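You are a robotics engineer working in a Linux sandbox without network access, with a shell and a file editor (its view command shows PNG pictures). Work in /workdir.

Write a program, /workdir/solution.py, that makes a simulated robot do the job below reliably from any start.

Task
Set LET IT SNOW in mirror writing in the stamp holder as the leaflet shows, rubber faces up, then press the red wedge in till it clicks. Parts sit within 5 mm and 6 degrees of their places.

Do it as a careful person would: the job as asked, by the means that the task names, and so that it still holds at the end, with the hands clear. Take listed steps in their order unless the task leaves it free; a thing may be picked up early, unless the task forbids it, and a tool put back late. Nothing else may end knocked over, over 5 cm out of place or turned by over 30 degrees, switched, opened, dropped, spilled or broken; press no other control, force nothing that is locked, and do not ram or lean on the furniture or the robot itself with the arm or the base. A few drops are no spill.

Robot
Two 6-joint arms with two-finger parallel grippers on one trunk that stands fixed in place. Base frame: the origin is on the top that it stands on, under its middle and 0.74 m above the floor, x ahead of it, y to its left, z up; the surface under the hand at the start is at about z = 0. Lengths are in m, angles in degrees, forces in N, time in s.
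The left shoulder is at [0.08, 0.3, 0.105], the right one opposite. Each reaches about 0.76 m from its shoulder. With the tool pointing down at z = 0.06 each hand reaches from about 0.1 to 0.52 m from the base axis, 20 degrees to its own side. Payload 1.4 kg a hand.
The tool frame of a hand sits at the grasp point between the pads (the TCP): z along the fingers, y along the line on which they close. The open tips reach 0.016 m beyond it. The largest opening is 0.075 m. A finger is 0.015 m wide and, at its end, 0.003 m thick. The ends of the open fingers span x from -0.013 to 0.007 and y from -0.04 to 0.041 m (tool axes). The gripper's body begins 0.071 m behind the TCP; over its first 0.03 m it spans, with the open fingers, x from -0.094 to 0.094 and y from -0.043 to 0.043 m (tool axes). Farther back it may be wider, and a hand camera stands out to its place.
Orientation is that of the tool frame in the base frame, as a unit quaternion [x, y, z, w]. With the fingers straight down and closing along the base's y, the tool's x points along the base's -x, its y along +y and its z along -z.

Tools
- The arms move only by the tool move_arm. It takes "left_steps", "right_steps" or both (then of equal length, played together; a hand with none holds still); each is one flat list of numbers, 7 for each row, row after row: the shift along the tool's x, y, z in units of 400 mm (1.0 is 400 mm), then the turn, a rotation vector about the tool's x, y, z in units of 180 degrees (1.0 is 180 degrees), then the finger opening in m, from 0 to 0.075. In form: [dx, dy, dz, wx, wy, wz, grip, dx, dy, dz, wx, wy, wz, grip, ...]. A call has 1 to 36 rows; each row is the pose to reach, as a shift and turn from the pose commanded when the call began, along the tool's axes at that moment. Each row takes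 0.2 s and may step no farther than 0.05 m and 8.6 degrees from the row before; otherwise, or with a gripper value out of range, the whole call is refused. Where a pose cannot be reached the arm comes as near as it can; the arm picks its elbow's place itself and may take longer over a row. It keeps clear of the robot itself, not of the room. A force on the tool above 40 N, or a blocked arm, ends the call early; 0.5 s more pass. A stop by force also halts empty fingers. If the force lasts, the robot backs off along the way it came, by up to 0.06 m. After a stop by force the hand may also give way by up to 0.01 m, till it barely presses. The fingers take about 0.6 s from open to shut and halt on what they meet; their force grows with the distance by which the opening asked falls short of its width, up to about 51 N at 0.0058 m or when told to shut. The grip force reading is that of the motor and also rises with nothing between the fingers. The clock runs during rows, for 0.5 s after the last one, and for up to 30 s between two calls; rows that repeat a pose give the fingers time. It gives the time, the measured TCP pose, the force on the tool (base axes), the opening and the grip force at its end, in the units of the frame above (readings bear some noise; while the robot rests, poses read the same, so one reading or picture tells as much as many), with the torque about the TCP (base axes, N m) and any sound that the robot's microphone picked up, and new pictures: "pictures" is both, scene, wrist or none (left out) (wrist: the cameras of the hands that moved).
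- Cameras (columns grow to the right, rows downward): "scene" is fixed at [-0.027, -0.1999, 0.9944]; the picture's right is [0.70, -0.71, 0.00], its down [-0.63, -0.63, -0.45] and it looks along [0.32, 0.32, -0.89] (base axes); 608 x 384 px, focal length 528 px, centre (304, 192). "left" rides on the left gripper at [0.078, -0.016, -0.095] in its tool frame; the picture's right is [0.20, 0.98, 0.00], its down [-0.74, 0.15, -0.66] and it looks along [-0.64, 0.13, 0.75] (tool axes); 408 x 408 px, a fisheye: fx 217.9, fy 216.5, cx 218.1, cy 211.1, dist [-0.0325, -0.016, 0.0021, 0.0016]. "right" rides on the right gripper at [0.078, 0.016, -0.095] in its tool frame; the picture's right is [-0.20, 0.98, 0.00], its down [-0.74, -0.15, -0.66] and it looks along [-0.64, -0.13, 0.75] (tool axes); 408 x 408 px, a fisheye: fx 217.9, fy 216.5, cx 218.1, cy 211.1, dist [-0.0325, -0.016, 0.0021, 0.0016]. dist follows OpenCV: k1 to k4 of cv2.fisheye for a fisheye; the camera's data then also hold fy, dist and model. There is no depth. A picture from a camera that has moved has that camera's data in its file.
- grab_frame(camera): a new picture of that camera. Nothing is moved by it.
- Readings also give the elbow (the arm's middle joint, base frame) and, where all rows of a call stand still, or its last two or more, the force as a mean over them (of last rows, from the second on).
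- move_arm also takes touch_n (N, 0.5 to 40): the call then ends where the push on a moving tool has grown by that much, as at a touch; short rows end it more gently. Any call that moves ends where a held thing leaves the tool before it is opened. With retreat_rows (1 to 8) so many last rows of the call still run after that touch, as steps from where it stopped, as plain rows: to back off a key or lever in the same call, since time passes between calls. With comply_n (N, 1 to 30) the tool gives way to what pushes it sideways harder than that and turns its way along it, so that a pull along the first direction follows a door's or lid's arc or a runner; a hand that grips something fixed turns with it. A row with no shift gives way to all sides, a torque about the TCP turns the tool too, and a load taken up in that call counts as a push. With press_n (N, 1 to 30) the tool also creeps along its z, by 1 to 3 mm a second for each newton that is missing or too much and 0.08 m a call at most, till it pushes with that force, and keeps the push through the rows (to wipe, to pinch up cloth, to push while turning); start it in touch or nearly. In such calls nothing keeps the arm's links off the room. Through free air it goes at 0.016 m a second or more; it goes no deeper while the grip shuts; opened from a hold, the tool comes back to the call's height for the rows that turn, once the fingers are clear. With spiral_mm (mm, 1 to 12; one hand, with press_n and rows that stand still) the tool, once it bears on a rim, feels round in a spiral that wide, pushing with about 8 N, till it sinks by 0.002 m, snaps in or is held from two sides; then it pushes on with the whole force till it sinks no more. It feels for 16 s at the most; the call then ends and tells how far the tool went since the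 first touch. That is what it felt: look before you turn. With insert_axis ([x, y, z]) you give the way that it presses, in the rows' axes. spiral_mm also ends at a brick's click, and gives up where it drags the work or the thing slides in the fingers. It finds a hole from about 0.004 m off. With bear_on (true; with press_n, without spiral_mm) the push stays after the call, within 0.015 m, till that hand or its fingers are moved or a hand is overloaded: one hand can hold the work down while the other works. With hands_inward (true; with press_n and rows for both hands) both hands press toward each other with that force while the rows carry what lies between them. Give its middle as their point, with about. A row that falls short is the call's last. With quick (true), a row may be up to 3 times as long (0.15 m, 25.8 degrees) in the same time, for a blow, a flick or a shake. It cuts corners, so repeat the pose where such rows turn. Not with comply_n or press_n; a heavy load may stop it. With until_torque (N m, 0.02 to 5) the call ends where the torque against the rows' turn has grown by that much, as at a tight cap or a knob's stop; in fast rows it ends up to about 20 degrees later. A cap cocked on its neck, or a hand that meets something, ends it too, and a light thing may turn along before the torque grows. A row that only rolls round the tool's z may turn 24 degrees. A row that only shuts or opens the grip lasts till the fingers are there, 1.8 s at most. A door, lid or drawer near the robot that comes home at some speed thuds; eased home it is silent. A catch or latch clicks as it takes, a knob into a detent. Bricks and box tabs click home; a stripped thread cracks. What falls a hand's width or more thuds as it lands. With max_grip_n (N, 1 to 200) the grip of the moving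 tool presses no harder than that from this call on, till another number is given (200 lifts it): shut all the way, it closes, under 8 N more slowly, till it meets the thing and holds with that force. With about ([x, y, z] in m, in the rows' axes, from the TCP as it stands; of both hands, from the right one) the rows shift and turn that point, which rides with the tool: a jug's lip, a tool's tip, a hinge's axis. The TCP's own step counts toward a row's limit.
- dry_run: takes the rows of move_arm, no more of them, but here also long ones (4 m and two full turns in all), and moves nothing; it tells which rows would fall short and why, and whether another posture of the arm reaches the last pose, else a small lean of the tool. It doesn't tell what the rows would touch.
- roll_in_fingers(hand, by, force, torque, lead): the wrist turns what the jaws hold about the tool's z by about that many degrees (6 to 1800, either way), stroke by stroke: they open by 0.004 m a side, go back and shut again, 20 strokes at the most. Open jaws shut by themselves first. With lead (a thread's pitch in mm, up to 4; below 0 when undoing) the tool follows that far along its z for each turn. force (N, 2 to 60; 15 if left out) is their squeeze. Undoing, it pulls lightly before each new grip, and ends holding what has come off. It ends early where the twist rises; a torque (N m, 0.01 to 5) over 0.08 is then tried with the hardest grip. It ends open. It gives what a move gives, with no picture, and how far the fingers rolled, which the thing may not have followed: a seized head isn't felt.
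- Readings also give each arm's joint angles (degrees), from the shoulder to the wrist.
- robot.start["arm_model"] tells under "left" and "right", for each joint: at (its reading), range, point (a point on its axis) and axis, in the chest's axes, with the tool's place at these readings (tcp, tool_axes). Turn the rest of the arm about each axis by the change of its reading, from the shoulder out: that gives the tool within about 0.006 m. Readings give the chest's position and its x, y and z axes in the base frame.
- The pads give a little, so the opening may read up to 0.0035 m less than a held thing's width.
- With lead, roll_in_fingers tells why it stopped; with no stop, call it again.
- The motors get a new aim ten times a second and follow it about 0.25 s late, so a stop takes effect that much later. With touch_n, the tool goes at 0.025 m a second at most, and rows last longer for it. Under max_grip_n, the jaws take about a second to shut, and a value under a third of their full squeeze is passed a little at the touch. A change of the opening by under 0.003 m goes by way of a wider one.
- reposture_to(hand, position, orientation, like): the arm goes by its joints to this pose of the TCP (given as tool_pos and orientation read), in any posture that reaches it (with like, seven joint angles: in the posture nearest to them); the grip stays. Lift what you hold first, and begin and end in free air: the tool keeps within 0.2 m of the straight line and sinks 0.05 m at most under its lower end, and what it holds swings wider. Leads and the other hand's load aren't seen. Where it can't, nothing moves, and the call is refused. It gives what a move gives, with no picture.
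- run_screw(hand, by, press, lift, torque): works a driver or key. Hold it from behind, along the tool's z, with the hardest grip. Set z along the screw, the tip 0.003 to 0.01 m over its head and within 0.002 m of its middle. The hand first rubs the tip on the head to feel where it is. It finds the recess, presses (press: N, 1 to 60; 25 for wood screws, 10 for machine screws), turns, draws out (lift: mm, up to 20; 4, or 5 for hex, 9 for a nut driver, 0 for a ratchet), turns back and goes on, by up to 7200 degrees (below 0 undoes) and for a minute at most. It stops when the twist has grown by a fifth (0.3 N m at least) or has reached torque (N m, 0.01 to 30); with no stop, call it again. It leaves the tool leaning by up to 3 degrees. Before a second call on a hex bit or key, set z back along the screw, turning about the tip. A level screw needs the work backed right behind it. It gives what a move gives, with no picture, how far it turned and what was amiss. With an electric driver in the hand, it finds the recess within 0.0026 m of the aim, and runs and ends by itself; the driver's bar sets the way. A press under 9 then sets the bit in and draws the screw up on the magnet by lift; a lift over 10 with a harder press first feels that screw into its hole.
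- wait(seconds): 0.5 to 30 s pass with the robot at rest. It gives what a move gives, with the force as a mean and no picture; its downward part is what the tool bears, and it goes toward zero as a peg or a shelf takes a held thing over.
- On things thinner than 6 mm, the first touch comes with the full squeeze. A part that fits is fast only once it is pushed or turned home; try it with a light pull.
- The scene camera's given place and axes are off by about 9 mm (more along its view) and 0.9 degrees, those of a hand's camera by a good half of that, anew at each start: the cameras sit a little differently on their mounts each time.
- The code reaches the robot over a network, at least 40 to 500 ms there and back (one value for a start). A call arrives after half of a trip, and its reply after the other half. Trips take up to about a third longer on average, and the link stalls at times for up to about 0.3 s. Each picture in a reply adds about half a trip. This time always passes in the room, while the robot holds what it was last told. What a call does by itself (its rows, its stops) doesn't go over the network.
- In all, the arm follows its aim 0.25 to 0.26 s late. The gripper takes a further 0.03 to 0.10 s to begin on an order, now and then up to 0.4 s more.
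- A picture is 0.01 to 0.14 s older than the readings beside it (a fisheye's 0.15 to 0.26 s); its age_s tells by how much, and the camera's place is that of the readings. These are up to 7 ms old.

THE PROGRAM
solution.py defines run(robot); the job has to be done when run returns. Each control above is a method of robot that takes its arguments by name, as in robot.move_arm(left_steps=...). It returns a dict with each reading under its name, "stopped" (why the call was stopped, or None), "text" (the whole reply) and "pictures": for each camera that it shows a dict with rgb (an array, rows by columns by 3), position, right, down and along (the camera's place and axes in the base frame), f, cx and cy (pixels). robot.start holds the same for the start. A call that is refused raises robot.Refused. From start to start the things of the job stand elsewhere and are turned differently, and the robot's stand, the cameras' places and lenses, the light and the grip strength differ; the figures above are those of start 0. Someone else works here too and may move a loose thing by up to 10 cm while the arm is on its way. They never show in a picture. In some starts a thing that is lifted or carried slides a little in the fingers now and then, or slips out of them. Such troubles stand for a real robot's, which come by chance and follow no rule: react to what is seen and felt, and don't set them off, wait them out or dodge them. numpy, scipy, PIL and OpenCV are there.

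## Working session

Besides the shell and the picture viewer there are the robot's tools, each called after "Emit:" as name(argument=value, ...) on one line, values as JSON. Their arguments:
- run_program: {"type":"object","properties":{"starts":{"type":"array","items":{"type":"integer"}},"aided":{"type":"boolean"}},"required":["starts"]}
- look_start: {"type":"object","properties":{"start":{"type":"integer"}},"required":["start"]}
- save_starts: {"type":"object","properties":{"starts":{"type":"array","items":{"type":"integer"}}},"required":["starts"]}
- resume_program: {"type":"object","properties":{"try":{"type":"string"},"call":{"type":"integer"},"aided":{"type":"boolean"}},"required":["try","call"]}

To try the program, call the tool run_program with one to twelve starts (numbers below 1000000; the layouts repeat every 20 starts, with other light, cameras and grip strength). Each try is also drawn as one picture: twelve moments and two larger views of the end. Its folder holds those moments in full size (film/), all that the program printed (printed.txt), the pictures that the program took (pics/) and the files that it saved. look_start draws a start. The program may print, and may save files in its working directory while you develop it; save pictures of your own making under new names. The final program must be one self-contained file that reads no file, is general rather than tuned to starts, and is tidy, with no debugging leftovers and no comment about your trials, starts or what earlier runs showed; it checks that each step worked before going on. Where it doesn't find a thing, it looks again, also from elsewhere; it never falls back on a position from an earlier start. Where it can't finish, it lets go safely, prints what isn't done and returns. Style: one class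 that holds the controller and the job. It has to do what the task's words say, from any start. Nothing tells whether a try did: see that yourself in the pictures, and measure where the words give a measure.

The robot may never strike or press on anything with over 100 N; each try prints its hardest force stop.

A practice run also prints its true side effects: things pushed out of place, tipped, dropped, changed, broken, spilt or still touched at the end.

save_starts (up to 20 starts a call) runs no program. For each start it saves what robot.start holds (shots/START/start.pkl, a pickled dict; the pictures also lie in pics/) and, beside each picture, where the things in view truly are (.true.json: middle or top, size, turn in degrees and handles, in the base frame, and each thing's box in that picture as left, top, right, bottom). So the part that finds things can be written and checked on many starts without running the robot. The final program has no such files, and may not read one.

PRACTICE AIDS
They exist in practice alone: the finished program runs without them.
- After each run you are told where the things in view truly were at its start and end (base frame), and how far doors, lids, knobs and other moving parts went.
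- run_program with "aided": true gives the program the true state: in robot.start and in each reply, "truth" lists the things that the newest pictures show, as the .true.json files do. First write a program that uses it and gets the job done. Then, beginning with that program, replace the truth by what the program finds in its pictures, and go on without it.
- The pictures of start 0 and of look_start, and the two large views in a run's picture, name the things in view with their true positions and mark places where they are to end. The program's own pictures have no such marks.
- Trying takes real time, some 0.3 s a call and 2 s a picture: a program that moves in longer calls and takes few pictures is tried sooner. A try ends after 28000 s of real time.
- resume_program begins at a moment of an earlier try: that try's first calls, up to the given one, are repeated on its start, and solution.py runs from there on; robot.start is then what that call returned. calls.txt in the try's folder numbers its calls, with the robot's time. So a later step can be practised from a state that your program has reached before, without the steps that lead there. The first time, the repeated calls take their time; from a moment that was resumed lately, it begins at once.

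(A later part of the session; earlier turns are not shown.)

```bash
cd /workdir/dev; cat p4_board.py p5_find.py
```

```text
# ---------------------------------------------------------------- the board, whose middle is the origin of all poses

BOARD_HALF = np.array([310.0, 150.0]) * MM
BOARD_TOP = 9 * MM
GRID = 10 * MM


def beyond_board(points):
    return (np.abs(points[..., :2]) - BOARD_HALF).max(-1)


def ground(points):
    return np.where(beyond_board(points) < 5 * MM, BOARD_TOP, 0.0)


def board_votes(view, T):
    """Points in the plane of the board, each with its vote for or against being on the board."""
    directions = rays(view, view.pixels[::3, ::3])
    points = on_plane(T, directions, BOARD_TOP)
    colour = view.image[::3, ::3]
    votes = is_blue(colour) * 3.0 - is_wood(colour)
    keep = (view.usable[::3, ::3] > 0) & (directions @ T[2, :3] < -0.4) & (votes != 0)
    return points[keep], votes[keep]


def find_board(view):
    """The pose of the board in the base frame, with its y away from the robot, or None."""
    points, votes = board_votes(view, view.T)
    bins = np.arange(-1.0, 1.0, 5 * MM)
    size = tuple(np.round(2 * BOARD_HALF / (5 * MM)).astype(int)[::-1])
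    best = (300, None)
    for yaw in np.arange(-130.0, -50.0):
        local = points @ turn("z", yaw)
        tally = np.histogram2d(local[:, 0], local[:, 1], (bins, bins), weights=votes)[0]
        tally = cv2.GaussianBlur(cv2.boxFilter(tally, -1, size, normalize=False), (0, 0), 1.5)
        if tally.max() > best[0]:
            middle = bins[list(np.unravel_index(tally.argmax(), tally.shape))]
            best = (tally.max(), pose(turn("z", yaw), turn("z", yaw) @ np.r_[middle, 0]))
    return best[1]


def grid_marks(view):
    """Pixels on the bright lines of the board, with each line's normal and strength."""
    blue = cv2.morphologyEx(is_blue(view.image).astype(np.uint8), cv2.MORPH_CLOSE, np.ones((3, 3)))
    grey = cv2.GaussianBlur(np.log(view.rgb[..., :2].astype(np.float32).sum(2) + 20), (0, 0), 1.0)
    gy, gx = np.gradient(grey)
    xx, xy, yy = [cv2.Sobel(grey, -1, 2 - n, n) / 4 for n in range(3)]
    angle = 0.5 * np.arctan2(-2 * xy, yy - xx)
    nx, ny = np.cos(angle), np.sin(angle)
    across = xx * nx * nx + 2 * xy * nx * ny + yy * ny * ny
    crest = -(gx * nx + gy * ny) / np.minimum(across, -1e-6)
    strength = -across - np.abs(xx + yy - across)
    found = (cv2.erode(blue & view.usable, np.ones((7, 7))) > 0) & (np.abs(crest) < 0.6) & (strength > 0.002)
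    best = np.argsort(-strength[found])[:3500]
    normals = np.c_[nx[found], ny[found]][best]
    return view.pixels[found][best] + normals * crest[found][best, None], normals, strength[found][best]


def locate_on_grid(view, doubt):
    """The camera's pose from the board's grid, or None; view.T is right to about doubt."""
    T = view.T
    pixels, normals, strength = grid_marks(view)
    if len(pixels) < 400:
        return None
    directions = rays(view, pixels)
    points = on_plane(T, directions, BOARD_TOP)
    along, across = [np.abs(on_plane(T, rays(view, pixels + step), BOARD_TOP) - points)[:, :2]
                     for step in (normals[:, ::-1] * (-1, 1), normals)]
    axes = np.eye(3)[along.argmin(1)]
    scale = (across * axes[:, :2]).sum(1) + 1e-6
    keep = (along.min(1) < 0.4 * along.max(1)) & (scale < 2.2 * MM)
    if keep.sum() < 300:
        return None
    directions, points, axes, scale, strength = [v[keep] for v in (directions, points, axes, scale, strength)]
    trust = np.minimum(strength / np.median(strength), 2.5)

    phase = trust * np.exp(2j * np.pi * (points * axes).sum(1) / GRID - (scale / (1.5 * MM)) ** 2)
    distance = np.linalg.norm(points[::len(points) // 150, None] - points, axis=2)
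    agreement = np.exp(-0.5 * (distance / 0.014) ** 2) @ (phase[:, None] * axes[:, :2])
    seed = np.abs(agreement).min(1).argmax()
    T = shifted(T, np.r_[-np.angle(agreement[seed]) / (2 * np.pi) * GRID, 0])
    for radius, spread in zip(np.r_[np.geomspace(0.02, 0.2, 9), 1, 1, 1, 1], np.r_[2, [1.5] * 8, 1.2, 1, 0.8, 0.7]):
        points = on_plane(T, directions, BOARD_TOP)
        lever = points - T[:3, 3]
        pull = axes - UP * ((lever * axes).sum(1) / lever[:, 2])[:, None]
        rows = np.c_[pull, np.cross(lever, pull)] / scale[:, None]
        lines = (points * axes).sum(1) / GRID
        miss = (lines.round() - lines) * GRID / scale
        weight = trust * (distance[seed] < radius) / (1 + (miss / spread) ** 2) ** 2
        damping = np.diag(np.array([0.02, 0.02, 0.01, 0.05, 0.05, 0.05]) ** -2)
        T = nudge(T, np.linalg.solve(rows.T @ (rows * weight[:, None]) + damping, rows.T @ (weight * miss)))
    good = np.abs(miss) < 0.7
    if good.mean() < 0.68 or (good @ axes[:, :2]).min() < 100:
        return None
    return shifted(T, grid_count(view, T, lines[good].round(), axes[good], (strength * scale)[good], doubt))


def grid_count(view, T, lines, axes, boldness, doubt):
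    """The shift by whole squares that best suits the bold fifth lines, the board's rim and the expected place."""
    points, votes = board_votes(view, T)
    counts, shift = np.arange(-7, 8), np.zeros(3)
    for a in (0, 1):
        groups = [boldness[(axes[:, a] > 0) & ((lines + n) % 5 == 0)] for n in counts]
        bold = np.array([g.mean() if len(g) > 3 else np.median(boldness) for g in groups])
        strip = np.abs(points[:, 1 - a]) < BOARD_HALF[1 - a] - 2 * GRID
        fill = (np.abs(points[strip, a] + counts[:, None] * GRID) < BOARD_HALF[a]) @ votes[strip]
        surprise = ((T[a, 3] + counts * GRID - view.T[a, 3]) / doubt) ** 2 / 2
        shift[a] = GRID * counts[np.argmax(20 * np.log(bold) + fill / 25 - surprise)]
    return shift


# ---------------------------------------------------------------- finding the parts

DISC = np.array([p for p in lattice(*[np.arange(-10, 11)] * 2).reshape(-1, 2) if p @ p < 106])
READINGS = [(letter, yaw) for letter in STROKES for yaw in range(0, 180 if letter in SAME_UPSIDE_DOWN else 360, 10)]
CUBE_TURNS = Rotation.create_group("O").as_matrix()


def centred(rows):
    return unit(rows - rows.mean(-1, keepdims=True))


TEMPLATES = centred(np.array([np.tanh(sample(MODELS[letter].glyph, DISC @ turn("z", yaw)[:2, :2] * 10 + 160) / 1.4)
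                              for letter, yaw in READINGS]))


def half_size(kind):
    return np.array([8, 12, 16] if kind == WEDGE else [10, 12, 15]) * MM


def in_channel(T, holder):
    return holder is not None and (np.abs(apply(inverse(holder.T), T[:3, 3])) < (0.12, 0.007, 0.035)).all()


def resting(kind, T, holder):
    """The nearest pose in which the part lies flat on what is under it."""
    floor = holder.T if in_channel(T, holder) else pose(None, ground(T[:3, 3]) * UP)
    local = inverse(floor) @ T
    k = np.abs(local[2, :3]).argmax()
    up = local[:3, k] * np.sign(local[2, k])
    axis = np.cross(up, UP)
    level = Rotation.from_rotvec(unit(axis) * np.arctan2(np.linalg.norm(axis), up[2])).as_matrix()
    return floor @ pose(level @ local[:3, :3], (*local[:2, 3], half_size(kind)[k]))


def merit(found):
    return found.edges + found.match


def fit_flat(views, kind, T, others, holder):
    sights = [(view, MODELS[kind]) for view in views]
    return Record(kind=kind, **vars(fit(sights, resting(kind, T, holder), freedom((4, 4, 0.2), (0.3, 0.3, 8)), others, 3)))


def allow_lean(views, flat, T, others, holder):
    """The flat fit of a part, or one from T in which it leans, where that suits the pictures clearly better."""
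    if flat.edges > 0.55 and not 0 < flat.match < 0.85:
        return flat
    free = fit([(view, MODELS[flat.kind]) for view in views], T, freedom((4, 4, 5), (10, 10, 8)), others, 3)
    distance, angle = gap(free.T, resting(flat.kind, free.T, holder))
    lowest = free.T[2, 3] - np.abs(free.T[2, :3]) @ half_size(flat.kind)
    floor = apply(inverse(holder.T), free.T[:3, 3])[2] - free.T[2, 3] if in_channel(free.T, holder) else 0
    better = merit(free) > merit(flat) + 0.15 and (distance > 8 * MM or angle > 9) and lowest + floor > -1.5 * MM
    return Record(kind=flat.kind, **vars(free)) if better else flat


def proofread(view, found, others):
    """The letter, either way up, that suits a stamp's face best."""
    if found.match > 0.91:
        return found
    starts = [found.T @ pose(turn("z", yaw), (x * MM, 0, 0)) for yaw in (0, 180) for x in (-4, 0, 4)]
    trials = [Record(kind=letter, **vars(fit([(view, MODELS[letter])], T, freedom((2, 2, 0.2), (0.3, 0.3, 4)), others, 3)))
              for letter in STROKES for T in starts[:3 if letter in SAME_UPSIDE_DOWN else 6]]
    best = max(trials, key=lambda trial: trial.match)
    return best if best.match > found.match + 0.03 else found


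def colour_share(views, kind, T, others):
    """The share of the part's outline that has its colour, or None where it is out of sight."""
    points = apply(T, lattice(*[(-0.6, 0, 0.6)] * 3).reshape(-1, 3) * half_size(kind))
    colours = np.vstack([sample(view.image, project(view, points))[seen(view, points, others)] for view in views])
    if len(colours) < 12:
        return None
    bright = colours.mean(1) > 60
    return np.mean(is_red(colours) if kind == WEDGE else ~is_red(colours) & ~is_blue(colours) & (is_wood(colours) | bright))


def overhead(view, z, others, reach=0.2):
    """The picture as from straight above, a pixel to the mm in a level plane."""
    steps = np.arange(-reach, reach, MM)
    points = lattice(view.T[0, 3] + steps, view.T[1, 3] + steps, [z])[:, :, 0]
    coarse = points[::4, ::4]
    valid = seen(view, coarse.reshape(-1, 3), others).reshape(coarse.shape[:2]) & (beyond_board(coarse) < 0.13)
    valid = cv2.resize(valid.astype(np.uint8), points.shape[:2], interpolation=cv2.INTER_NEAREST)
    return points, sample(view.image, project(view, points)), valid > 0


def summits(values, spacing, least):
    """Indices of the local maxima above least, the highest first."""
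    top = np.argwhere((values > least) & (values == cv2.dilate(values, np.ones((spacing, spacing)))))
    kept = []
    for index in sorted(top, key=lambda i: -values[tuple(i)]):
        if all(np.abs(index - other).max() > spacing / 2 for other in kept):
            kept.append(index)
    return [tuple(index) for index in kept]


def find_letters(view, others, holder):
    """Stamps that show their letter to the camera and are not among the others."""
    points, colour, valid = overhead(view, 0.038, others)
    grey = np.sqrt(colour[..., :2].sum(2))
    paper = cv2.morphologyEx(grey, cv2.MORPH_CLOSE, np.ones((9, 9)))
    ink = np.clip(1 - grey / (paper + 1) - 0.1, 0, 0.3) * ~is_blue(cv2.dilate(colour, np.ones((7, 7)))) * ~is_wood(colour)
    density = cv2.GaussianBlur(ink.astype(np.float32), (0, 0), 4) * valid
    shifts = lattice(*[np.arange(-7, 8)] * 2).reshape(-1, 2)
    stamps = []
    for index in summits(np.pad(density[18:-18, 18:-18], 18), 13, 0.012)[:30]:
        patches = index + shifts[:, None] + DISC
        scores = centred(grey[patches[..., 0], patches[..., 1]]) @ TEMPLATES.T
        best, trials, tried = scores.max(0), [], []
        for k in np.argsort(-best)[:12]:
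            letter, yaw = READINGS[k]
            if best[k] < max(0.6, best.max() - 0.1) or any(l == letter and abs(y - yaw) < 25 for l, y in tried):
                continue
            tried.append(READINGS[k])
            sight = points[tuple(index + shifts[scores[:, k].argmax()])] - view.T[:3, 3]
            for height in (0.015, 0.024, 0.034):
                middle = view.T[:3, 3] + sight * (height + GLYPH_HEIGHT - view.T[2, 3]) / sight[2] - GLYPH_HEIGHT * UP
                T = pose(turn("z", yaw), middle)
                if gap(T, resting(letter, T, holder))[0] < 7 * MM and clearance(middle[None], others)[0] > 0:
                    trials.append(fit_flat([view], letter, T, others, holder))
        if trials:
            found = max(trials, key=merit)
            found = allow_lean([view], found, found.T, others, holder)
            whole = face_in_sight(view, found.T, others).mean() > 0.8
            if whole and is_stamp(found) and all(gap(found.T, s.T)[0] > 0.016 for s in stamps):
                stamps.append(proofread(view, found, others))
    return stamps


def is_stamp(found):
    return found.match > 0.8 and merit(found) > 1.28


def without_rim(view):
    """A copy of the view in which the rim of the board is left out."""
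    corners = np.c_[BOARD_HALF * [(1, 1), (1, -1), (-1, -1), (-1, 1), (1, 1)], np.zeros(5)]
    mask = np.ones_like(view.usable)
    for z in np.linspace(-2 * MM, BOARD_TOP, 4):
        line = project(view, along(corners + z * UP, 0.01))
        cv2.polylines(mask, [line.round().astype(np.int32)], False, 0, 4)
    return Record(**{**vars(view), "usable": view.usable & mask, "tensor": view.tensor * mask[..., None]})


def odd_spots(views, others, red):
    """Places where the pictures show something red, or else something that is not the bare board or table."""
    bins = np.arange(-0.46, 0.46, 2 * MM)
    evidence = np.zeros((len(bins) - 1,) * 2, np.float32)
    for view in map(without_rim, views):
        directions = rays(view, view.pixels[::2, ::2])
        colour, tensor = view.image[::2, ::2], view.tensor[::2, ::2]
        below = on_plane(view.T, directions, 0.005)
        if red:
            odd = is_red(colour)
        else:
            sharp = tensor[..., 0] + tensor[..., 2] > 0.04 ** 2
            odd = (sharp | (beyond_board(below) < -3 * MM)) & ~is_blue(colour) & ~is_red(colour) & (colour.mean(2) > 50)
        odd &= (view.usable[::2, ::2] > 0) & (directions @ view.T[2, :3] < -0.5) & (beyond_board(below) < 0.12)
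        directions = directions[odd][~hidden(below[odd], view.T[:3, 3], [*view.fingers, *others], 2.5 * MM)]
        points = on_plane(view.T, directions, 0.024 if red else 0.018)
        area = (2 * np.linalg.norm(points - view.T[:3, 3], axis=1) / view.focal[0] / MM) ** 2
        tally = np.histogram2d(points[:, 0], points[:, 1], (bins, bins), weights=area / 4)[0]
        evidence += np.minimum(cv2.GaussianBlur(tally.astype(np.float32), (0, 0), 4), 0.5)
    return [np.array([bins[i] + MM, bins[j] + MM, 0.02]) for i, j in summits(evidence, 13, 0.06)]


def best_views(views, point, others, count):
    useful = [view for view in views if seen(view, point + np.outer((0, 0.008), UP), others).all()]
    return sorted(useful, key=lambda view: np.linalg.norm(view.T[:3, 3] - point))[:count]


def find_block(views, kind, spot, others, holder):
    """The wedge or an unread stamp near the spot, lying in any way, or None."""
    views = [Record(**{**vars(without_rim(view)), "usable": view.usable}) for view in best_views(views, spot, others, 3)]
    if not views:
        return None
    others = in_the_way(others, views, spot, 0.04)
    shifts = lattice(np.arange(-14, 15, 2), np.arange(-14, 15, 2), [0]).reshape(-1, 3) * MM
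    trials = []
    for side, yaw in itertools.product((np.eye(3), turn("x", 90), turn("y", 90)), range(0, 180, 12)):
        T = resting(kind, pose(turn("z", yaw) @ side, spot), holder)
        score, count = [sum(v) for v in zip(*[edge_score(view, MODELS[kind], T, shifts, others) for view in views])]
        trials.append((score.max() / (count + 10), shifted(T, shifts[score.argmax()])))
    found = max((fit_flat(views, kind, T, others, holder) for _, T in sorted(trials, key=lambda t: -t[0])[:5]), key=merit)
    found = allow_lean(views, found, found.T, others, holder)
    apart = clearance(found.T[None, :3, 3], others)[0] > 4 * MM
    return found if apart and found.edges > 0.25 and (colour_share(views, kind, found.T, others) or 0) > 0.85 else None


def pad_cue(views, T, others):
    """How much whiter a stamp is round its face than round its foot."""
    ring = along([(10, 12, 0), (-10, 12, 0), (-10, -12, 0), (10, -12, 0), (10, 12, 0)], 2) * MM
    whiteness = []
    for z in (11.8 * MM, -12.6 * MM):
        points, samples = apply(T, ring + z * UP), [0.7]
        for view in views:
            colour = sample(view.image, project(view, points)) + 10
            shown = seen(view, points, others) & (points[:, 2] > T[2, 3] + 9.5 * MM) & ~is_blue(colour)
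            samples += list((colour[:, 2] / colour[:, 0])[shown])
        whiteness.append(np.mean(samples) if len(samples) > 5 else None)
    return 0.0 if None in whiteness else np.clip(whiteness[0] - whiteness[1], -0.15, 0.15)


def orient(views, block, others, holder):
    """The ways in which a block may lie, with the letter where it shows, the likeliest first."""
    kind = WEDGE if block.kind == WEDGE else None
    leaning = gap(block.T, resting(block.kind, block.T, holder))[1] > 5
    others, trials = in_the_way(others, views, block.T[:3, 3], 0.03), []
    for R in CUBE_TURNS:
        T = block.T @ pose(R)
        found = fit_flat(views, kind, T, others, holder)
        found = allow_lean(views, found, T, others, holder) if leaning else found
        found.score = found.edges + (0 if kind else pad_cue(views, found.T, others))
        masks = [(view, face_in_sight(view, found.T, others)) for view in views if kind is None]
        readings = [(face_terms(view, MODELS[letter], found.T, mask)[2], letter)
                    for view, mask in masks if mask.mean() > 0.7 for letter in STROKES]
        if readings:
            match, letter = max(readings)
            read = fit([(view, MODELS[letter]) for view in views], found.T, freedom((1, 1, 1), (2, 2, 2)), others, 2)
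            if match > 0.45 and read.match > 0.78:
                found = Record(kind=letter, T=found.T, edges=found.edges, score=found.score + read.match)
            else:
                found.score += max(match, 0) - 0.45
        trials.append(found)
    return sorted(trials, key=lambda found: -found.score)


def find_load(view, kind, expected, hand):
    """Where a held part is, or None. It counts as having slid only where that suits the picture clearly better."""
    readable = kind in STROKES and face_in_sight(view, expected, []).mean() > 0.9
    shape, axes = MODELS[kind if readable or kind == WEDGE else None], hand[:3, :3]
    shifts = lattice(np.arange(-9, 9.1, 1.5), [0], np.arange(-9, 12.1, 1.5)).reshape(-1, 3) * MM @ axes.T
    trials = [fit([(view, shape)], expected, freedom((0.5, 0.2, 1), (0.2, 0.2, 0.2), axes))]
    for pitch in range(-24, 25, 8):
        T = nudge(expected, np.r_[0, 0, 0, np.radians(pitch) * axes[:, 1]])
        scores = edge_score(view, shape, T, shifts)[0] - 200 * np.linalg.norm(shifts, axis=1)
        for _ in range(3):
            shift = shifts[scores.argmax()]
            scores[np.linalg.norm(shifts - shift, axis=1) < 3.5 * MM] = -np.inf
            trials.append(fit([(view, shape)], shifted(T, shift), freedom((1, 0.2, 2), (0.2, 2, 0.2), axes)))
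    scores = np.array([t.edges * t.count / 48 + t.match + (colour_share([view], kind, t.T, []) or 0) / 2 for t in trials])
    best = np.argmax(scores - [np.dot(gap(t.T, expected), (15, 0.006)) + 0.2 * (t is not trials[0]) for t in trials])
    if scores[best] < (1.2 if readable else 0.6):
        return None
    sight, step = unit(expected[:3, 3] - view.T[:3, 3]), offset(trials[best].T, expected)
    moved = np.linalg.norm(np.cross(step[:3], sight)) / (2 * MM), abs(step[:3] @ sight) / (7 * MM), gap(trials[best].T, expected)[1] / 10
    return shifted(trials[best].T, 2 * MM * sight) if max(moved) > 1 else expected


def find_leaflet(views):
    """The leaflet, which stands behind the board."""
    shape = MODELS["leaflet"]
    shifts = lattice(np.arange(-60, 61, 2), np.arange(-30, 41, 2), [0]).reshape(-1, 3) * MM
    trials = []
    for yaw in np.arange(-8, 8.1):
        T = pose(turn("z", yaw), (0, BOARD_HALF[1] + 0.02, 0))
        score = sum(edge_score(view, shape, T, shifts)[0] for view in views if view.T[1, 3] > -0.03)
        trials.append((score.max(), shifted(T, shifts[score.argmax()])))
    return Record(kind="leaflet", T=max(trials, key=lambda t: t[0])[1])


def end_in_place(views, T, others):
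    """Whether the red stop is where this pose of the holder has it, or None where it is out of sight."""
    points = apply(T, lattice((124, 128, 132), np.arange(-18, 19, 6), [12]).reshape(-1, 3) * MM)
    red = np.concatenate([is_red(sample(view.image, project(view, points)))[seen(view, points, others)] for view in views])
    return red.mean() > 0.55 if len(red) > 10 else None


def find_holder(views, spot, others):
    """The pose of the holder, if its red stop is at the spot, or None."""
    shape, spot = MODELS["holder"], np.r_[spot[:2], 0.021]
    strip = lattice(np.arange(-240, -10, 8), np.arange(-30, 31, 1.5), [6]).reshape(-1, 3) * MM
    yaws, lengthwise = np.arange(0, 360, 3), []
    for yaw in yaws:
        R = turn("z", yaw)
        points, votes = spot + strip @ R.T, []
        for view in best_views(views, spot - 0.09 * R[:, 0], others, 2):
            pixels, normals = edge_pixels(view, points, R[:, 0])
            along_it, across_it = [np.tanh(edge_strength(view, pixels, n) / 0.1) for n in (normals, normals[:, ::-1] * (1, -1))]
            votes.append(np.mean((along_it - across_it) * inside(view.usable, pixels) * ~is_blue(sample(view.image, pixels))))
        lengthwise.append(max(votes, default=0))
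    yaw = yaws[np.argmax(lengthwise)]
    way = turn("z", yaw)[:, 0]
    views = list({id(view): view for d in (0.0, 0.13, 0.25) for view in best_views(views, spot - d * way, others, 2)}.values())
    if not views:
        return None
    shifts = lattice(np.arange(-12, 13, 3), np.arange(-10, 11, 2), (-8, -4, 0)).reshape(-1, 3) * MM
    trials = []
    for swing, roll in itertools.product(np.arange(-4.5, 5, 1.5), (-6, 0, 6)):
        T = pose(turn("ZX", (yaw + swing, roll)), spot) @ pose(None, (-0.128, 0, 0))
        score = sum(edge_score(view, shape, T, shifts @ T[:3, :3].T, others)[0] for view in views)
        trials.append((score.max(), T @ pose(None, shifts[score.argmax()])))
    sights = [(view, shape) for view in views]
    trials = [fit(sights, T, freedom((5, 5, 4), (4, 4, 3)), others) for _, T in sorted(trials, key=lambda t: -t[0])[:5]]
    found = max(trials, key=merit)
    return levelled(found.T) if found.edges > 0.35 and end_in_place(views, found.T, others) else None


def levelled(T):
    """The holder's pose, laid flat on the board if it is all but that."""
    corners = apply(T, mirrored([0.135, 0.029, 0]))
    flat = pose(turn("z", heading(T[:, 0])), (*T[:2, 3], BOARD_TOP + 0.012))
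    return flat if np.abs(corners[:, 2] - flat[2, 3]).max() < 1.7 * MM else T
```

```bash
cd /workdir/dev; cat p6_arm.py p7_plan.py
```

```text
# ---------------------------------------------------------------- arms

JOINTS = [0, 1, 3, 4, 5, 6]
STRETCHED = np.array([[0, 0, 90, 0, 90, 0.0]])
DOWN = np.diag([-1.0, 1.0, -1.0])
# What is calibrated: the arm's stand and the camera's mount (m, rad), and for each joint
# its zero, gain, sag and backlash (degrees). DRIFT is how far each may wander between pictures.
DOUBT = np.r_[[0.015, 0.015, 0.005], [0.02] * 3, [0.007] * 3, [0.012] * 3, [2.0] * 6, [0.7] * 6, [3.0] * 6, [0.06] * 6]
DRIFT = np.r_[[0.0002] * 3, [0.0] * 9, [0.04] * 6, [0.0] * 18]
BACKLASH = np.array([0.13, 0.05, 0.03, 0.1, 0.13, 0.16])
FRICTION = np.array([0.2, 0.0, 0.0, 0.0, 0.52, 0.55])


def tool_reading(reply, side):
    return pose(Rotation.from_quat(reply[side + "_orientation"]).as_matrix(), reply[side + "_tool_pos"])


def make_arm(side, start, base):
    """One arm. Its readings are taken about its foot, and base is the pose of the robot."""
    data = start["arm_model"][side]
    at, limits, points, axes = [np.array(data[key], float)[JOINTS] for key in ("at", "range", "point", "axis")]
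    foot = (points[0] + start["chest position"]) * (1, 1, 0)
    origin = np.array(start["chest position"]) - foot
    tool = pose(Rotation.from_matrix(np.array(data["tool_axes"]).T).as_matrix(), data["tcp"] + origin)
    mount = inverse(tool_reading(start, side)) @ make_view(start["pictures"][side]).T
    arm = Record(side=side, at=at, limits=limits, points=points + origin, axes=unit(axes), tool=tool, foot=foot,
                 stand=shifted(base, base[:3, :3] @ foot), mount=mount, hand=inverse(mount),
                 errors=np.r_[np.zeros(30), -BACKLASH], covariance=np.diag(DOUBT ** 2), play=np.zeros(6),
                 aim=shifted(tool_reading(start, side), -foot), trim=np.zeros(3), opening=0.075, held=None, lost=0)
    (arm.rest,), (points,), (axes,) = chain(arm, STRETCHED)
    arm.bends = np.vstack([points[1:4, ::2], (points[4, 0], points[5, 2])]) @ (1, 1j)
    arm.wrist = apply(inverse(arm.rest), np.array([points[4, 0], 0, points[5, 2]]))
    arm.signs = np.sign([axes[0, 2], 1, 1, 1, axes[4, 2], axes[5, 0]])
    arm.q = solve(arm, arm.aim[None])[0]
    return arm


def chain(arm, q):
    """Tool poses, and points and axes of the joints, for rows of joint angles."""
    T, points, axes = np.eye(4), [], []
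    for point, axis, angles in zip(arm.points, arm.axes, (q - arm.at).T):
        link = np.tile(np.eye(4), (len(q), 1, 1))
        link[:, :3, :3] = Rotation.from_rotvec(np.outer(angles, axis), degrees=True).as_matrix()
        link[:, :3, 3] = point - link[:, :3, :3] @ point
        T = T @ link
        points.append(T[:, :3, :3] @ point + T[:, :3, 3])
        axes.append(T[:, :3, :3] @ axis)
    return T @ arm.tool, np.stack(points, 1), np.stack(axes, 1)


def solve(arm, tools):
    """Joint angles for tool poses; the elbow comes out straight where they are too far away."""
    wrist = tools[:, :3, :3] @ arm.wrist + tools[:, :3, 3]
    swing = np.arctan2(wrist[:, 1], wrist[:, 0])
    M = Rotation.from_rotvec(-np.outer(swing, UP)).as_matrix() @ tools[:, :3, :3] @ arm.rest[:3, :3].T
    pitch = np.arctan2(M[:, 0, 0], M[:, 2, 0]) % (2 * np.pi) - np.pi / 2
    yaw, roll = np.arcsin(M[:, 1, 0].clip(-1, 1)), np.arctan2(-M[:, 1, 2], M[:, 1, 1])
    upper, fore, link = np.diff(arm.bends)
    span = np.hypot(wrist[:, 0], wrist[:, 1]) + 1j * wrist[:, 2] - link * np.exp(-1j * pitch) - arm.bends[0]
    cosine = (abs(span) ** 2 - abs(upper) ** 2 - abs(fore) ** 2) / (2 * abs(upper * fore))
    elbow = np.arccos(cosine.clip(-1, 1)) + np.angle(fore / upper)
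    shoulder = np.angle((upper + fore * np.exp(-1j * elbow)) / span)
    return STRETCHED + arm.signs * np.degrees(np.c_[swing, shoulder, elbow, pitch - shoulder - elbow, yaw, roll])


def joint_errors(arm, q, play, errors):
    tools, points, axes = chain(arm, q)
    weight = tools[:, :3, 3] - 0.11 * tools[:, :3, 2] - 0.03 * tools[:, :3, 0]
    load = (np.cross(UP, weight[:, None] - points) * axes).sum(2)
    zero, gain, sag, backlash = errors[12:].reshape(4, 6)
    return zero + gain * (q - arm.at) / 90 + sag * load + backlash * play


def camera_poses(arm, q, play, errors):
    """Where the hand's camera truly is at these joint readings."""
    tools = chain(arm, q + joint_errors(arm, q, play, errors))[0]
    return nudge(arm.stand, errors[:6]) @ tools @ nudge(arm.mount, errors[6:12])


def tool_pose(arm):
    """The tool as the robot reads it."""
    return chain(arm, arm.q[None])[0][0]


def hand_pose(arm):
    return camera_poses(arm, arm.q[None], arm.play, arm.errors)[0] @ arm.hand


def joints_for(arm, hands, play=0.0):
    """The joint readings that truly bring the hand to these poses."""
    stand, hand = nudge(arm.stand, arm.errors[:6]), nudge(arm.mount, arm.errors[6:12]) @ arm.hand
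    q = solve(arm, inverse(stand) @ hands @ inverse(hand))
    return q - joint_errors(arm, q - arm.errors[12:18], play, arm.errors)


def leeway(arm, hands):
    """Degrees that the joints have to spare at these hand poses."""
    q = joints_for(arm, hands)
    return np.minimum(q - arm.limits[:, 0] - (0, 0, 25, 0, 15, 0), arm.limits[:, 1] - q - (0, 0, 10, 0, 15, 0)).min(1)


def within_reach(arm, hand):
    """The pose, leaning outward as little as the arm needs, or None."""
    sideways = unit(np.cross(hand[:3, 3] - arm.stand[:3, 3], UP))
    leaning = np.tile(hand, (25, 1, 1))
    leaning[:, :3, :3] = Rotation.from_rotvec(np.outer(np.arange(25) * 1.5, sideways), degrees=True).as_matrix() @ hand[:3, :3]
    reached = leeway(arm, leaning) > 1
    return leaning[reached.argmax()] if reached.any() else None


def take_reading(arm, tool):
    q = solve(arm, shifted(tool, -arm.foot)[None])[0]
    arm.play, arm.q = np.clip(arm.play + (q - arm.q) / BACKLASH / 1.5, -1, 1), q


def camera_estimate(arm):
    """The camera's expected pose, how that hangs on the errors, and its covariance."""
    steps = np.diag(DOUBT * 1e-3)
    expected, *varied = [camera_poses(arm, arm.q[None], arm.play, arm.errors + s)[0] for s in [0, *steps]]
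    rows = np.array([offset(T, expected) for T in varied]).T / steps.diagonal()
    return expected, rows, rows @ arm.covariance @ rows.T + np.diag(np.r_[[0.0003] * 3, [0.002] * 3] ** 2)


def calibrate(arm, view):
    """Sets the view's true pose from the grid or else from the arm, and learns from the difference."""
    arm.covariance = arm.covariance + np.diag(DRIFT ** 2)
    view.T, rows, spread = camera_estimate(arm)
    found = locate_on_grid(view, np.sqrt(spread[0, 0] + spread[1, 1]) + 2 * MM)
    miss = offset(view.T if found is None else found, view.T)
    view.located = found is not None and (miss @ np.linalg.solve(spread, miss) < 250 or arm.lost >= 2)
    if view.located:
        if arm.lost >= 2:
            arm.covariance = arm.covariance + np.diag(DOUBT ** 2) / 10
            _, rows, spread = camera_estimate(arm)
        gain = arm.covariance @ rows.T @ np.linalg.inv(spread)
        arm.errors, arm.covariance = arm.errors + gain @ miss, arm.covariance - gain @ spread @ gain.T
        view.T, arm.lost = found, 0
    elif found is not None:
        arm.lost += 1


def find_fingers(arm, views):
    """The hand's pose in its camera's frame, from the fingers in the pictures, or None."""
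    sights = [(Record(**{**vars(view), "T": arm.mount, "fingers": []}), hand_model(view.width)) for view in views]
    shifts = lattice(*[np.arange(-18, 18.1, 1.5) * MM] * 3).reshape(-1, 3)
    score = sum(edge_score(view, shape, pose(), shifts)[0] for view, shape in sights[:4])
    found = fit(sights, pose(None, shifts[score.argmax()]), freedom((5, 5, 5), (0.3, 0.3, 0.3)), reach=3)
    return inverse(arm.mount) @ found.T if found.edges > 0.35 else None


def hand_outline(opening):
    """Points on the fingers, and on the body and camera of the hand."""
    inner = along([(6.6, 0, -11), (6, 0, 16), (-7, 0, 16), (-26, 0, -11)], 3)
    outer = along([(6.6, 7.4, -11), (6, 2.6, 16), (-7, 2.6, 16), (-26, 5, -11)], 3)
    root = np.vstack([along(line, 8) for line in ([(6.6, 7.4, -11), (7, 20, -42), (-66, 20, -45), (-26, 5, -11)],
                                                  [(7, 0, -11), (7, 0, -42), (-66, 0, -43), (-26, 0, -11)])])
    finger = np.vstack([inner, outer, root]) + (0, opening / MM / 2, 0)
    body = lattice(np.linspace(-96, 8, 7), np.linspace(-45, 45, 7), (-53, -110, -170, -230)).reshape(-1, 3)
    camera = lattice((70, 85, 100), (-30, -10, 10, 30), (-91, -120)).reshape(-1, 3)
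    return np.vstack([finger, finger * (1, -1, 1)]) * MM, np.vstack([body, camera]) * MM


def between(A, B, stride):
    """Evenly spaced poses that lead from A to B, each within a row's reach of the one before."""
    distance, angle = gap(B, A)
    n = int(max(distance / stride, angle / 8)) + 1
    return [nudge(A, offset(B, A) * (i + 1) / n) for i in range(n)]



def tremor(arm, tool):
    """Poses of a fine sideways tremor that dies away, after which the joints do not stick short of their aim."""
    swing = np.r_[np.linspace(3.0, 1.0, 10), 0] * (-1) ** np.arange(11)
    return list(chain(arm, solve(arm, tool[None]) + np.outer(swing, FRICTION))[0])

# ---------------------------------------------------------------- planning

ORDER = [*LINE, WEDGE]
SPARES = ["A", "H"]
STOCK = [*LINE, *SPARES]
INNER_END = 120.0 * MM
TIP = np.array([-0.5, 0, 16]) * MM
HALF_TURN = pose(turn("z", 180))
PITCHES = np.arange(-180, 180, 10)
LYING = [turn("x", 90), turn("x", -90), turn("y", 90), turn("y", -90), turn("x", 180)]


def slot_pose(n):
    """The n-th place of the line in the holder's frame."""
    x, _, z = half_size(ORDER[n])
    return pose(None, (INNER_END - x if ORDER[n] == WEDGE else -INNER_END + (2 * n + 1) * x, 0, z))


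def twins(part):
    """The poses in which the part looks just the same."""
    return [part.T, part.T @ HALF_TURN] if part.kind == WEDGE or part.kind in [*SAME_UPSIDE_DOWN] else [part.T]


def grasps_for(kind):
    """Ways to hold a part, as hand poses in its frame. Those that keep the fingers above the rails
    and off the stamp before it are fit for the holder."""
    size, grasps = half_size(kind), []
    blade = along([(6.6, 0, -11), (6, 0, 16), (-7, 0, 16), (-26, 0, -11)], 1) * MM - TIP
    for yaw, pitch in itertools.product((0, 90, 180, 270), PITCHES):
        R = turn("z", yaw) @ DOWN @ turn("y", pitch)
        across, upright, tip = yaw % 180 == 0, abs(pitch) <= 30, 3 * MM * UP
        if upright:
            outline = blade @ R.T
            tip = 5 * MM * R[:, 2] * (1, 1, 0) - (outline[:, 2].min() - 1.5 * MM) * UP
            overhang = -size[0] + 1.5 * MM - (outline + tip)[(outline + tip)[:, 2] < 13.5 * MM, 0].min()
            tip[0] += max(overhang, 0) * across
        elif abs(pitch) > 100:
            tip = np.zeros(3)
        grasps.append(Record(T=pose(R, tip - R @ TIP), width=2 * size[int(across)], for_holder=across and upright,
                             cost=0.15 * (not across) + 25 * abs(tip[0] - 5 * MM * R[0, 2]) * upright))
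    return grasps


def handling_costs(arms, grasps, places):
    """The cost of each arm and grasp at each place; infinite where the hand cannot get there."""
    hands = places @ np.array([g.T for g in grasps])[:, None]
    tilt = np.degrees(np.arccos(-hands[..., 2, 2].clip(-1, 1)))
    possible = (tilt < 58) & (np.abs(hands[..., 2, 1]) < 0.75) & (hands[..., 2, 0] < 0.68)
    costs = np.full((len(arms), *tilt.shape), np.inf)
    for arm, cost in zip(arms, costs):
        room = np.minimum(leeway(arm, hands[possible]) - 3, leeway(arm, pose(None, 0.028 * UP) @ hands[possible]))
        cost[possible] = np.where(room > 0, (tilt[possible] / 70) ** 2 + 0.25 * np.exp(-np.abs(room) / 4), np.inf)
    return (costs + np.array([g.cost for g in grasps])[:, None]).reshape(-1, len(places))


def cheapest_moves(take, give, final, may_lean):
    """The cheapest moves from place 0 to one with a finite final cost: the total, and for each move
    the place and grasp of taking and the place and grasp of giving. Where it may lean, a part can
    be set down one step of pitch off, from which it rocks upright."""
    rows = np.arange(len(take))
    steps = rows - rows % len(PITCHES) + (rows + np.array([[0], [1], [-1]])) % len(PITCHES)
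    to_go, stages = final, []
    for _ in range(5):
        level, leaning = give + to_go, give + np.where(may_lean, to_go + 0.6, np.inf)
        arrivals = np.array([level.argmin(1), *leaning.argmin(1)[steps[1:]]])
        endings = np.array([level.min(1), *leaning.min(1)[steps[1:]]])
        total = take + 1 + endings.min(0)[:, None]
        stages.append((total.argmin(0), steps[endings.argmin(0), rows], arrivals[endings.argmin(0), rows]))
        to_go = np.minimum(final, total.min(0))
    moves, place = [], 0
    for taking, giving, arrival in reversed(stages):
        row = taking[place]
        moves.append((place, row, arrival[row], giving[row]))
        place = arrival[row]
        if np.isfinite(final[place]):
            break
    return total[:, 0].min(), moves
```

```bash
cd /workdir/dev; sed -n 1,340p p8_job.py
```

```text
# ---------------------------------------------------------------- the job

SURVEY = [(0.27, -0.11), (0.27, 0.07), (0.09, 0.07), (0.09, -0.11)]
SEARCH = [(x, y) for x in (-0.33, -0.2, -0.07, 0.07, 0.2, 0.33) for y in (-0.19, -0.04, 0.11)]
SIGHTS = turn("XY", [(0, -19), (25, -12), (-25, -12)]) @ UP
TRAVEL_HEIGHT = 0.066
PATIENCE = 160
GROUND = [(box(*extent), pose()) for extent in (
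    [(-900, 900), (-900, 900), (-50, 0)], [(-310, 310), (-150, 150), (0, 9)], [(-900, 900), (380, 900), (0, 900)],
    [(-900, -680), (-900, 900), (0, 900)], [(680, 900), (-900, 900), (0, 900)])]


class StampSetter:
    def __init__(self, robot):
        self.robot = robot
        self.arms, self.fixtures, self.parts = [], [], []
        self.holder = self.active = self.reply = None
        self.pictures, self.last_seen = 0, np.zeros(3)
        self.failed, self.expected, self.checked, self.locked = [], 0, False, False

    # -------- moving

    def read(self, reply):
        self.reply = reply
        for arm in self.arms:
            take_reading(arm, tool_reading(reply, arm.side))
        if any(sound in str(reply.get("heard")) for sound in ("snap", "click")) and self.expected >= len(LINE):
            self.locked = True

    def width(self, arm):
        return self.reply[arm.side + "_gripper_width"]

    def drive(self, arm, joints, stride=0.04, fine=False):
        """Takes the arm through rows of joint angles. Tells whether it went unstopped."""
        path = [arm.aim]
        for tool in chain(arm, joints)[0]:
            path += between(path[-1], tool, stride)
        path = path[1:] + (tremor(arm, path[-1]) if fine else [])
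        while path:
            steps = np.array([offset(inverse(arm.aim) @ T, pose()) for T in path[:36]])
            jumps = np.linalg.norm(np.diff(steps[:, 3:], axis=0), axis=1) > np.radians(8.5)
            n = np.append(jumps, True).argmax() + 1
            rows = np.c_[steps[:n, :3] / 0.4, steps[:n, 3:] / np.pi, np.full(n, arm.opening)]
            self.read(self.robot.move_arm(**{arm.side + "_steps": rows.ravel().tolist()}))
            arm.aim, path = path[n - 1], path[n:]
            if self.reply["stopped"]:
                arm.aim = tool_pose(arm)
                return False
        arm.play = arm.play * (not fine)
        return True

    def hold(self, arm, opening, rows=2, **options):
        arm.opening = opening
        self.read(self.robot.move_arm(**{arm.side + "_steps": [0, 0, 0, 0, 0, 0, float(opening)] * rows}, **options))

    def glide(self, arm, goal, stride=0.004, fine=False):
        """Moves the hand in a straight line; tells by how much the fingertips miss the goal."""
        self.drive(arm, joints_for(arm, shifted(goal, arm.trim)[None]), stride, fine)
        return apply(goal, TIP) - apply(hand_pose(arm), TIP)

    def settle(self, arm, goal, tolerance):
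        """Comes down on a goal in free air until the lag of the joints on that way is made up.
        The tolerance is in mm, along and across the fingers' blades and in height."""
        axes = turn("z", heading(goal[:, 1]) - 90)
        for gain in (0.9, 0.6, 0.5, 0.5, 0.5, 0.5):
            self.glide(arm, shifted(goal, 0.012 * UP), 0.015, fine=True)
            miss = self.glide(arm, goal)
            size = np.abs(miss @ axes / tolerance).max() / MM
            if size < 1 or self.reply["stopped"] or np.linalg.norm(arm.trim + miss) > 0.015:
                break
            arm.trim = arm.trim + gain * miss * (1, 1, 0.5)
        return size < 1.8

    def bodies(self, without=None):
        """Everything known in the room but one part."""
        things = [p for p in [*self.parts, self.holder] if p and p is not without]
        return self.fixtures + [(s, p.T) for p in things for s in MODELS[p.kind].solids]

    def room(self, hand, opening, without=None, held=None):
        """How near the hand, and the part that it holds, come to anything at this pose."""
        bodies = self.bodies(without) + GROUND
        fingers, body = [clearance(apply(hand, points), bodies).min() for points in hand_outline(opening)]
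        load = clearance(apply(hand @ held.grasp, MODELS[held.kind].points), bodies).min() if held else np.inf
        return min(fingers, body - 1 * MM, load)

    def above(self, arm, hand):
        """The hand pose straight above, at which the fingers and their load pass over everything."""
        points = hand_outline(arm.opening)[0]
        if arm.held:
            points = np.vstack([points, apply(arm.held.grasp, MODELS[arm.held.kind].points * 1.1)])
        return within_reach(arm, shifted(hand, max(TRAVEL_HEIGHT - apply(hand, points)[:, 2].min(), 0) * UP))

    def rise(self, arm):
        start = hand_pose(arm)
        top = self.above(arm, start)
        if top is None or gap(top, start)[0] < 5 * MM:
            return True
        path = [within_reach(arm, shifted(start, step[:3, 3] - start[:3, 3])) for step in between(start, top, 0.015)]
        return self.drive(arm, joints_for(arm, pose(None, arm.trim) @ [T for T in path if T is not None]))

    def route(self, arm, goal):
        """Hand poses that lead to the goal with room to spare, or None."""
        start = hand_pose(arm)
        q = joints_for(arm, np.array([start, goal]))
        share = np.linspace(0, 1, int(max(gap(start, goal)[0] / 0.03, np.abs(q[1] - q[0]).max() / 6)) + 2)[1:]
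        turns = (camera_poses(arm, q[0] + np.outer(share, q[1] - q[0]), 0.0, arm.errors) @ arm.hand)[:, :3, :3]
        needed = min(8 * MM, *[self.room(T, arm.opening, held=arm.held) - 1 * MM for T in (start, goal)])
        a, b = [(T - arm.stand)[:2, 3] @ (1, 1j) for T in (start, goal)]
        for pull, lift in ((0, 0), (0, 0.025), (0.05, 0.025), (0.1, 0.05), (-0.05, 0.03)):
            bump = np.sin(np.pi * share)
            spot = (abs(a) + share * (abs(b) - abs(a)) - pull * bump) * np.exp(1j * (np.angle(a) + share * np.angle(b / a)))
            places = np.c_[spot.real, spot.imag, start[2, 3] + share * (goal - start)[2, 3] + lift * bump]
            path = [within_reach(arm, pose(R, p + arm.stand[:3, 3])) for R, p in zip(turns[:-1], places)]
            if all(T is not None and self.room(T, arm.opening, held=arm.held) > needed for T in path):
                return path + [goal]
        return None

    def travel(self, arm, goal):
        """Takes the hand over the parts to the goal, with the other hand out of the way."""
        if self.active and self.active is not arm:
            self.park(self.active)
        self.active = arm
        if goal is None or not self.rise(arm):
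            return False
        arm.trim = 2 * MM * unit((goal - arm.stand)[:3, 3] * (1, 1, 0)) - 1 * MM * UP
        if gap(tool_pose(arm), arm.aim)[0] > 9 * MM:
            self.hold(arm, arm.opening, rows=5)
            arm.aim = tool_pose(arm)
        path = self.route(arm, goal)
        if path is None and self.park(arm):
            self.active, path = arm, self.route(arm, goal)
        return path is not None and self.drive(arm, joints_for(arm, np.array(path)))

    def park(self, arm):
        """Draws the hand back, to its own side as far as the table's end allows."""
        aside = np.sign(arm.foot[1]) * np.clip(0.48 - abs(arm.stand[0, 3]), 0, 0.15)
        self.rise(arm)
        path = self.route(arm, arm.stand @ pose(turn("z", heading((0.17, aside))) @ DOWN, (0.17, aside, 0.15)))
        self.active = None
        return path is not None and self.drive(arm, joints_for(arm, np.array(path)))

    # -------- looking

    def viewpoint(self, arm, target, distance, direction):
        """A pose from which the camera looks at the target about along the direction, and how far off it is."""
        angles = lattice(np.arange(-45, 31, 7.5), np.arange(-40, 41, 20), np.arange(-105, 106, 15), range(3)).reshape(-1, 4)
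        hands = np.tile(np.eye(4), (len(angles), 1, 1))
        hands[:, :3, :3] = turn("z", heading(target - arm.stand[:3, 3])) @ turn("YXZ", angles[:, :3]) @ DOWN
        sights = np.einsum("nij,nj->ni", hands[:, :3, :3], SIGHTS[angles[:, 3].astype(int)])
        hands[:, :3, 3] = target - distance * sights - hands[:, :3, :3] @ inverse(arm.hand)[:3, 3]
        cost = np.degrees(np.arccos((sights @ direction).clip(-1, 1))) + 12 * (angles[:, 3] > 0)
        cost += 0.1 * np.abs(joints_for(arm, hands) - arm.q).max(1) + 0.1 * np.abs(angles[:, 1])
        usable = (leeway(arm, hands) > 5) & (hands[:, 2, 3] > TRAVEL_HEIGHT + (0.04 if arm.held else 0.016))
        for i in sorted(np.nonzero(usable)[0], key=cost.item)[:80]:
            if self.room(hands[i], arm.opening) > 15 * MM:
                return cost[i], hands[i]
        return np.inf, None

    def picture(self, arm):
        self.hold(arm, arm.opening, rows=3, pictures="wrist")
        view = make_view(self.reply["pictures"][arm.side])
        calibrate(arm, view)
        self.pictures += 1
        view.number, view.width = self.pictures, self.width(arm)
        view.fingers = [(s, view.T @ arm.hand) for s in hand_model(view.width).solids]
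        return view

    def look_at(self, target, distance=0.19, direction=-UP):
        """A picture of the target by the hand that is best placed for it, or None."""
        options = [(*self.viewpoint(arm, target, distance, direction), arm) for arm in self.arms]
        _, goal, arm = min(options, key=lambda option: option[0] + 8 * (option[2] is not self.active))
        arm.opening = arm.opening if arm.held else 0.075
        return self.observe(arm) if self.travel(arm, goal) else None

    def observe(self, arm):
        """Takes a picture and brings all that it shows up to date."""
        view = self.picture(arm)
        if arm.held:
            self.follow_load(arm, view)
        if self.holder:
            self.follow_holder(view)
        for part in list(self.parts):
            self.follow(part, view)
        if self.holder:
            self.extend_line(view)
        if len(self.parts) + bool(arm.held) <= len(STOCK) or any(part.kind is None for part in self.parts):
            self.add_letters(view)
        return view

    def follow_load(self, arm, view):
        """Checks how the part sits in the fingers, and notes it where it has slid or turned."""
        part, hand = arm.held, view.T @ arm.hand
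        found = find_load(view, part.kind, hand @ part.grasp, hand)
        part.sure = found is not None
        if part.sure:
            part.grasp = inverse(hand) @ found
        view.fingers += [(box((-12, 12), (-13, 13), (-16, 16)), hand @ part.grasp)]

    def follow_holder(self, view):
        """Keeps track of the holder and what is in it; it counts as lost where it is not seen in its place."""
        old, sights, others = self.holder.T, [(view, MODELS["holder"])], self.bodies(self.holder)
        local = apply(inverse(old), view.T[:3, 3])
        if np.hypot(max(abs(local[0]) - 0.1, 0), local[1]) > 0.14:
            return
        found = fit(sights, old, freedom((2, 3, 0.02), (0.02, 0.01, 1), old[:3, :3]), others)
        if found.count < 90:
            return
        if found.edges < 0.45 or old[2, 2] < 1:
            free = fit(sights, old, freedom((2, 3, 0.5), (0.7, 0.2, 1), old[:3, :3]), others)
            found = free if free.edges > found.edges + 0.04 else found
        found.T = levelled(found.T)
        if found.edges < 0.3 or end_in_place([view], found.T, others) is False:
            self.parts = [part for part in self.parts if not in_channel(part.T, self.holder)]
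            self.holder = None
            return
        for part in self.parts:
            if in_channel(part.T, self.holder):
                part.T = found.T @ inverse(old) @ part.T
        self.holder.T, self.holder.seen = found.T, view.number

    def confirms(self, part, found, view, others):
        if found.match:
            return found.match > 0.72 and (part.seated or merit(found) > 1.1)
        least = 0.15 if in_channel(found.T, self.holder) and part.kind == WEDGE else 0.3
        return found.edges > least and (colour_share([view], part.kind, found.T, others) or 0) > 0.75

    def follow(self, part, view):
        """Updates a part that the picture shows well, and forgets it if it has gone."""
        if np.linalg.norm(view.T[:3, 3] - part.T[:3, 3]) > 0.22:
            return
        others = in_the_way(self.bodies(part), [view], part.T[:3, 3], 0.03)
        shown = seen(view, apply(part.T, MODELS[part.kind].points), []).mean()
        face = part.kind in STROKES and face_in_sight(view, part.T, others).mean() > 0.8
        if not face and (shown < 0.9 or part.kind in STROKES and part.T[2, 2] > 0.9):
            return
        found = fit_flat([view], part.kind, part.T, others, self.holder)
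        if not (part.seated and self.confirms(part, found, view, others)):
            found = allow_lean([view], found, part.T, others, self.holder)
        if self.confirms(part, found, view, others):
            if face and not part.proofread and np.linalg.norm(view.T[:3, 3] - part.T[:3, 3]) < 0.18:
                part.proofread, found = True, proofread(view, found, others)
            part.T, part.seen = found.T, view.number
            if found.kind != part.kind:
                self.add(found, view)
        elif found.match < 0.55 and (face or found.count > 25):
            self.forget(part)

    def extend_line(self, view):
        """Notes parts that the picture shows in the next places of the line."""
        while (slot := len(self.line())) < len(ORDER):
            T = self.holder.T @ slot_pose(slot)
            others = self.fixtures + [(s, p.T) for p in self.parts if gap(p.T, T)[0] > 0.014 for s in MODELS[p.kind].solids]
            found = fit_flat([view], ORDER[slot], T, others, self.holder)
            top = apply(found.T, lattice((-5, 0, 5), (-8, 0, 8), [16]).reshape(-1, 3) * MM)
            red = seen(view, top, others).all() and is_red(sample(view.image, project(view, top))).all()
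            if not self.in_slot(found, slot) or not (red and self.expected > slot if found.kind == WEDGE else found.match > 0.8):
                return
            self.add(found, view).seated = True

    def forget(self, part):
        self.parts = [other for other in self.parts if other is not part]

    def add(self, found, view):
        """Notes a part. A loose one that was known in its place, or is now one too many, has moved."""
        self.parts = [part for part in self.parts if gap(part.T, found.T)[0] > 0.014]
        kind, alike = found.kind, [part for part in self.parts if part.kind == found.kind]
        if kind and len(alike) >= [*STOCK, WEDGE].count(kind):
            oldest = min(alike, key=lambda part: (part.seated, part.seen))
            if oldest.seated and kind != WEDGE:
                kind = None
            else:
                self.forget(oldest)
        self.parts.append(Record(kind=kind, T=found.T, seen=view.number, examined=False, proofread=False, seated=False))
        return self.parts[-1]

    def add_letters(self, view):
        read = [(s, part.T) for part in self.parts if part.kind for s in MODELS[part.kind].solids]
        frame = [(s, self.holder.T) for s in MODELS["holder"].solids] if self.holder else []
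        for found in find_letters(view, self.fixtures + frame + read, self.holder):
            self.add(found, view)

    def add_holder(self, views):
        for spot in odd_spots(views, self.bodies(), red=True):
            T = find_holder(views, spot, self.bodies())
            if T is not None:
                self.holder = Record(kind="holder", T=T, seen=0)
                return

    def add_blocks(self, views, kind, count):
        """Notes the likeliest few of the wedge, or of stamps whose letters do not show."""
        others = self.bodies()
        spots = odd_spots(views, others, red=kind == WEDGE)[:25] if count > 0 else []
        blocks = [find_block(views, kind, spot, others, self.holder) for spot in spots]
        for found in sorted(filter(None, blocks), key=merit, reverse=True):
            if count > 0 and all(gap(part.T, found.T)[0] > 0.018 for part in self.parts):
                self.add(found, views[-1])
                count -= 1

    def take_stock(self, views):
        """Finds in the pictures whatever is missing."""
        if self.holder is None:
            self.add_holder(views)
        for view in views:
            if sum(part.kind in STROKES for part in self.parts) < len(STOCK):
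                self.add_letters(view)
        self.add_blocks(views, WEDGE, 1 - sum(part.kind == WEDGE for part in self.parts))
        self.add_blocks(views, None, len(STOCK) - sum(part.kind != WEDGE for part in self.parts))

    def survey(self):
        """Photographs the whole board with both hands, which also calibrates them."""
        views = []
        self.park(self.arms[1])
        for arm in self.arms:
            own = []
            for n, (x, y) in enumerate(SURVEY):
                arm.opening = 0.036 if n == 1 else 0.075
                self.travel(arm, self.viewpoint(arm, np.array([-np.sign(arm.foot[1]) * x, y, 0.02]), 0.2, -UP)[1])
                own.append(self.picture(arm))
            arm.hand = find_fingers(arm, own)
            for view in own:
                view.fingers = [(s, view.T @ arm.hand) for s in hand_model(view.width).solids]
            views += [view for view in own if view.located]
        self.fixtures[0] = (MODELS["leaflet"].solids[0], find_leaflet(views).T)
        self.take_stock(views)

    def search(self, near, found):
        """Looks from place to place, beginning near the given one, until found() holds."""
        views = []
        for spot in [near[:2], *sorted(SEARCH, key=lambda spot: np.linalg.norm(spot - near[:2]))]:
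            view = self.look_at(np.r_[spot, 0.02], 0.2)
            if view:
                views = views[-2:] + [view]
                self.take_stock(views)
            if found():
                return True
        return False

    def examine(self, part):
        """Looks at a block from its sides until it is clear which way it lies."""
```

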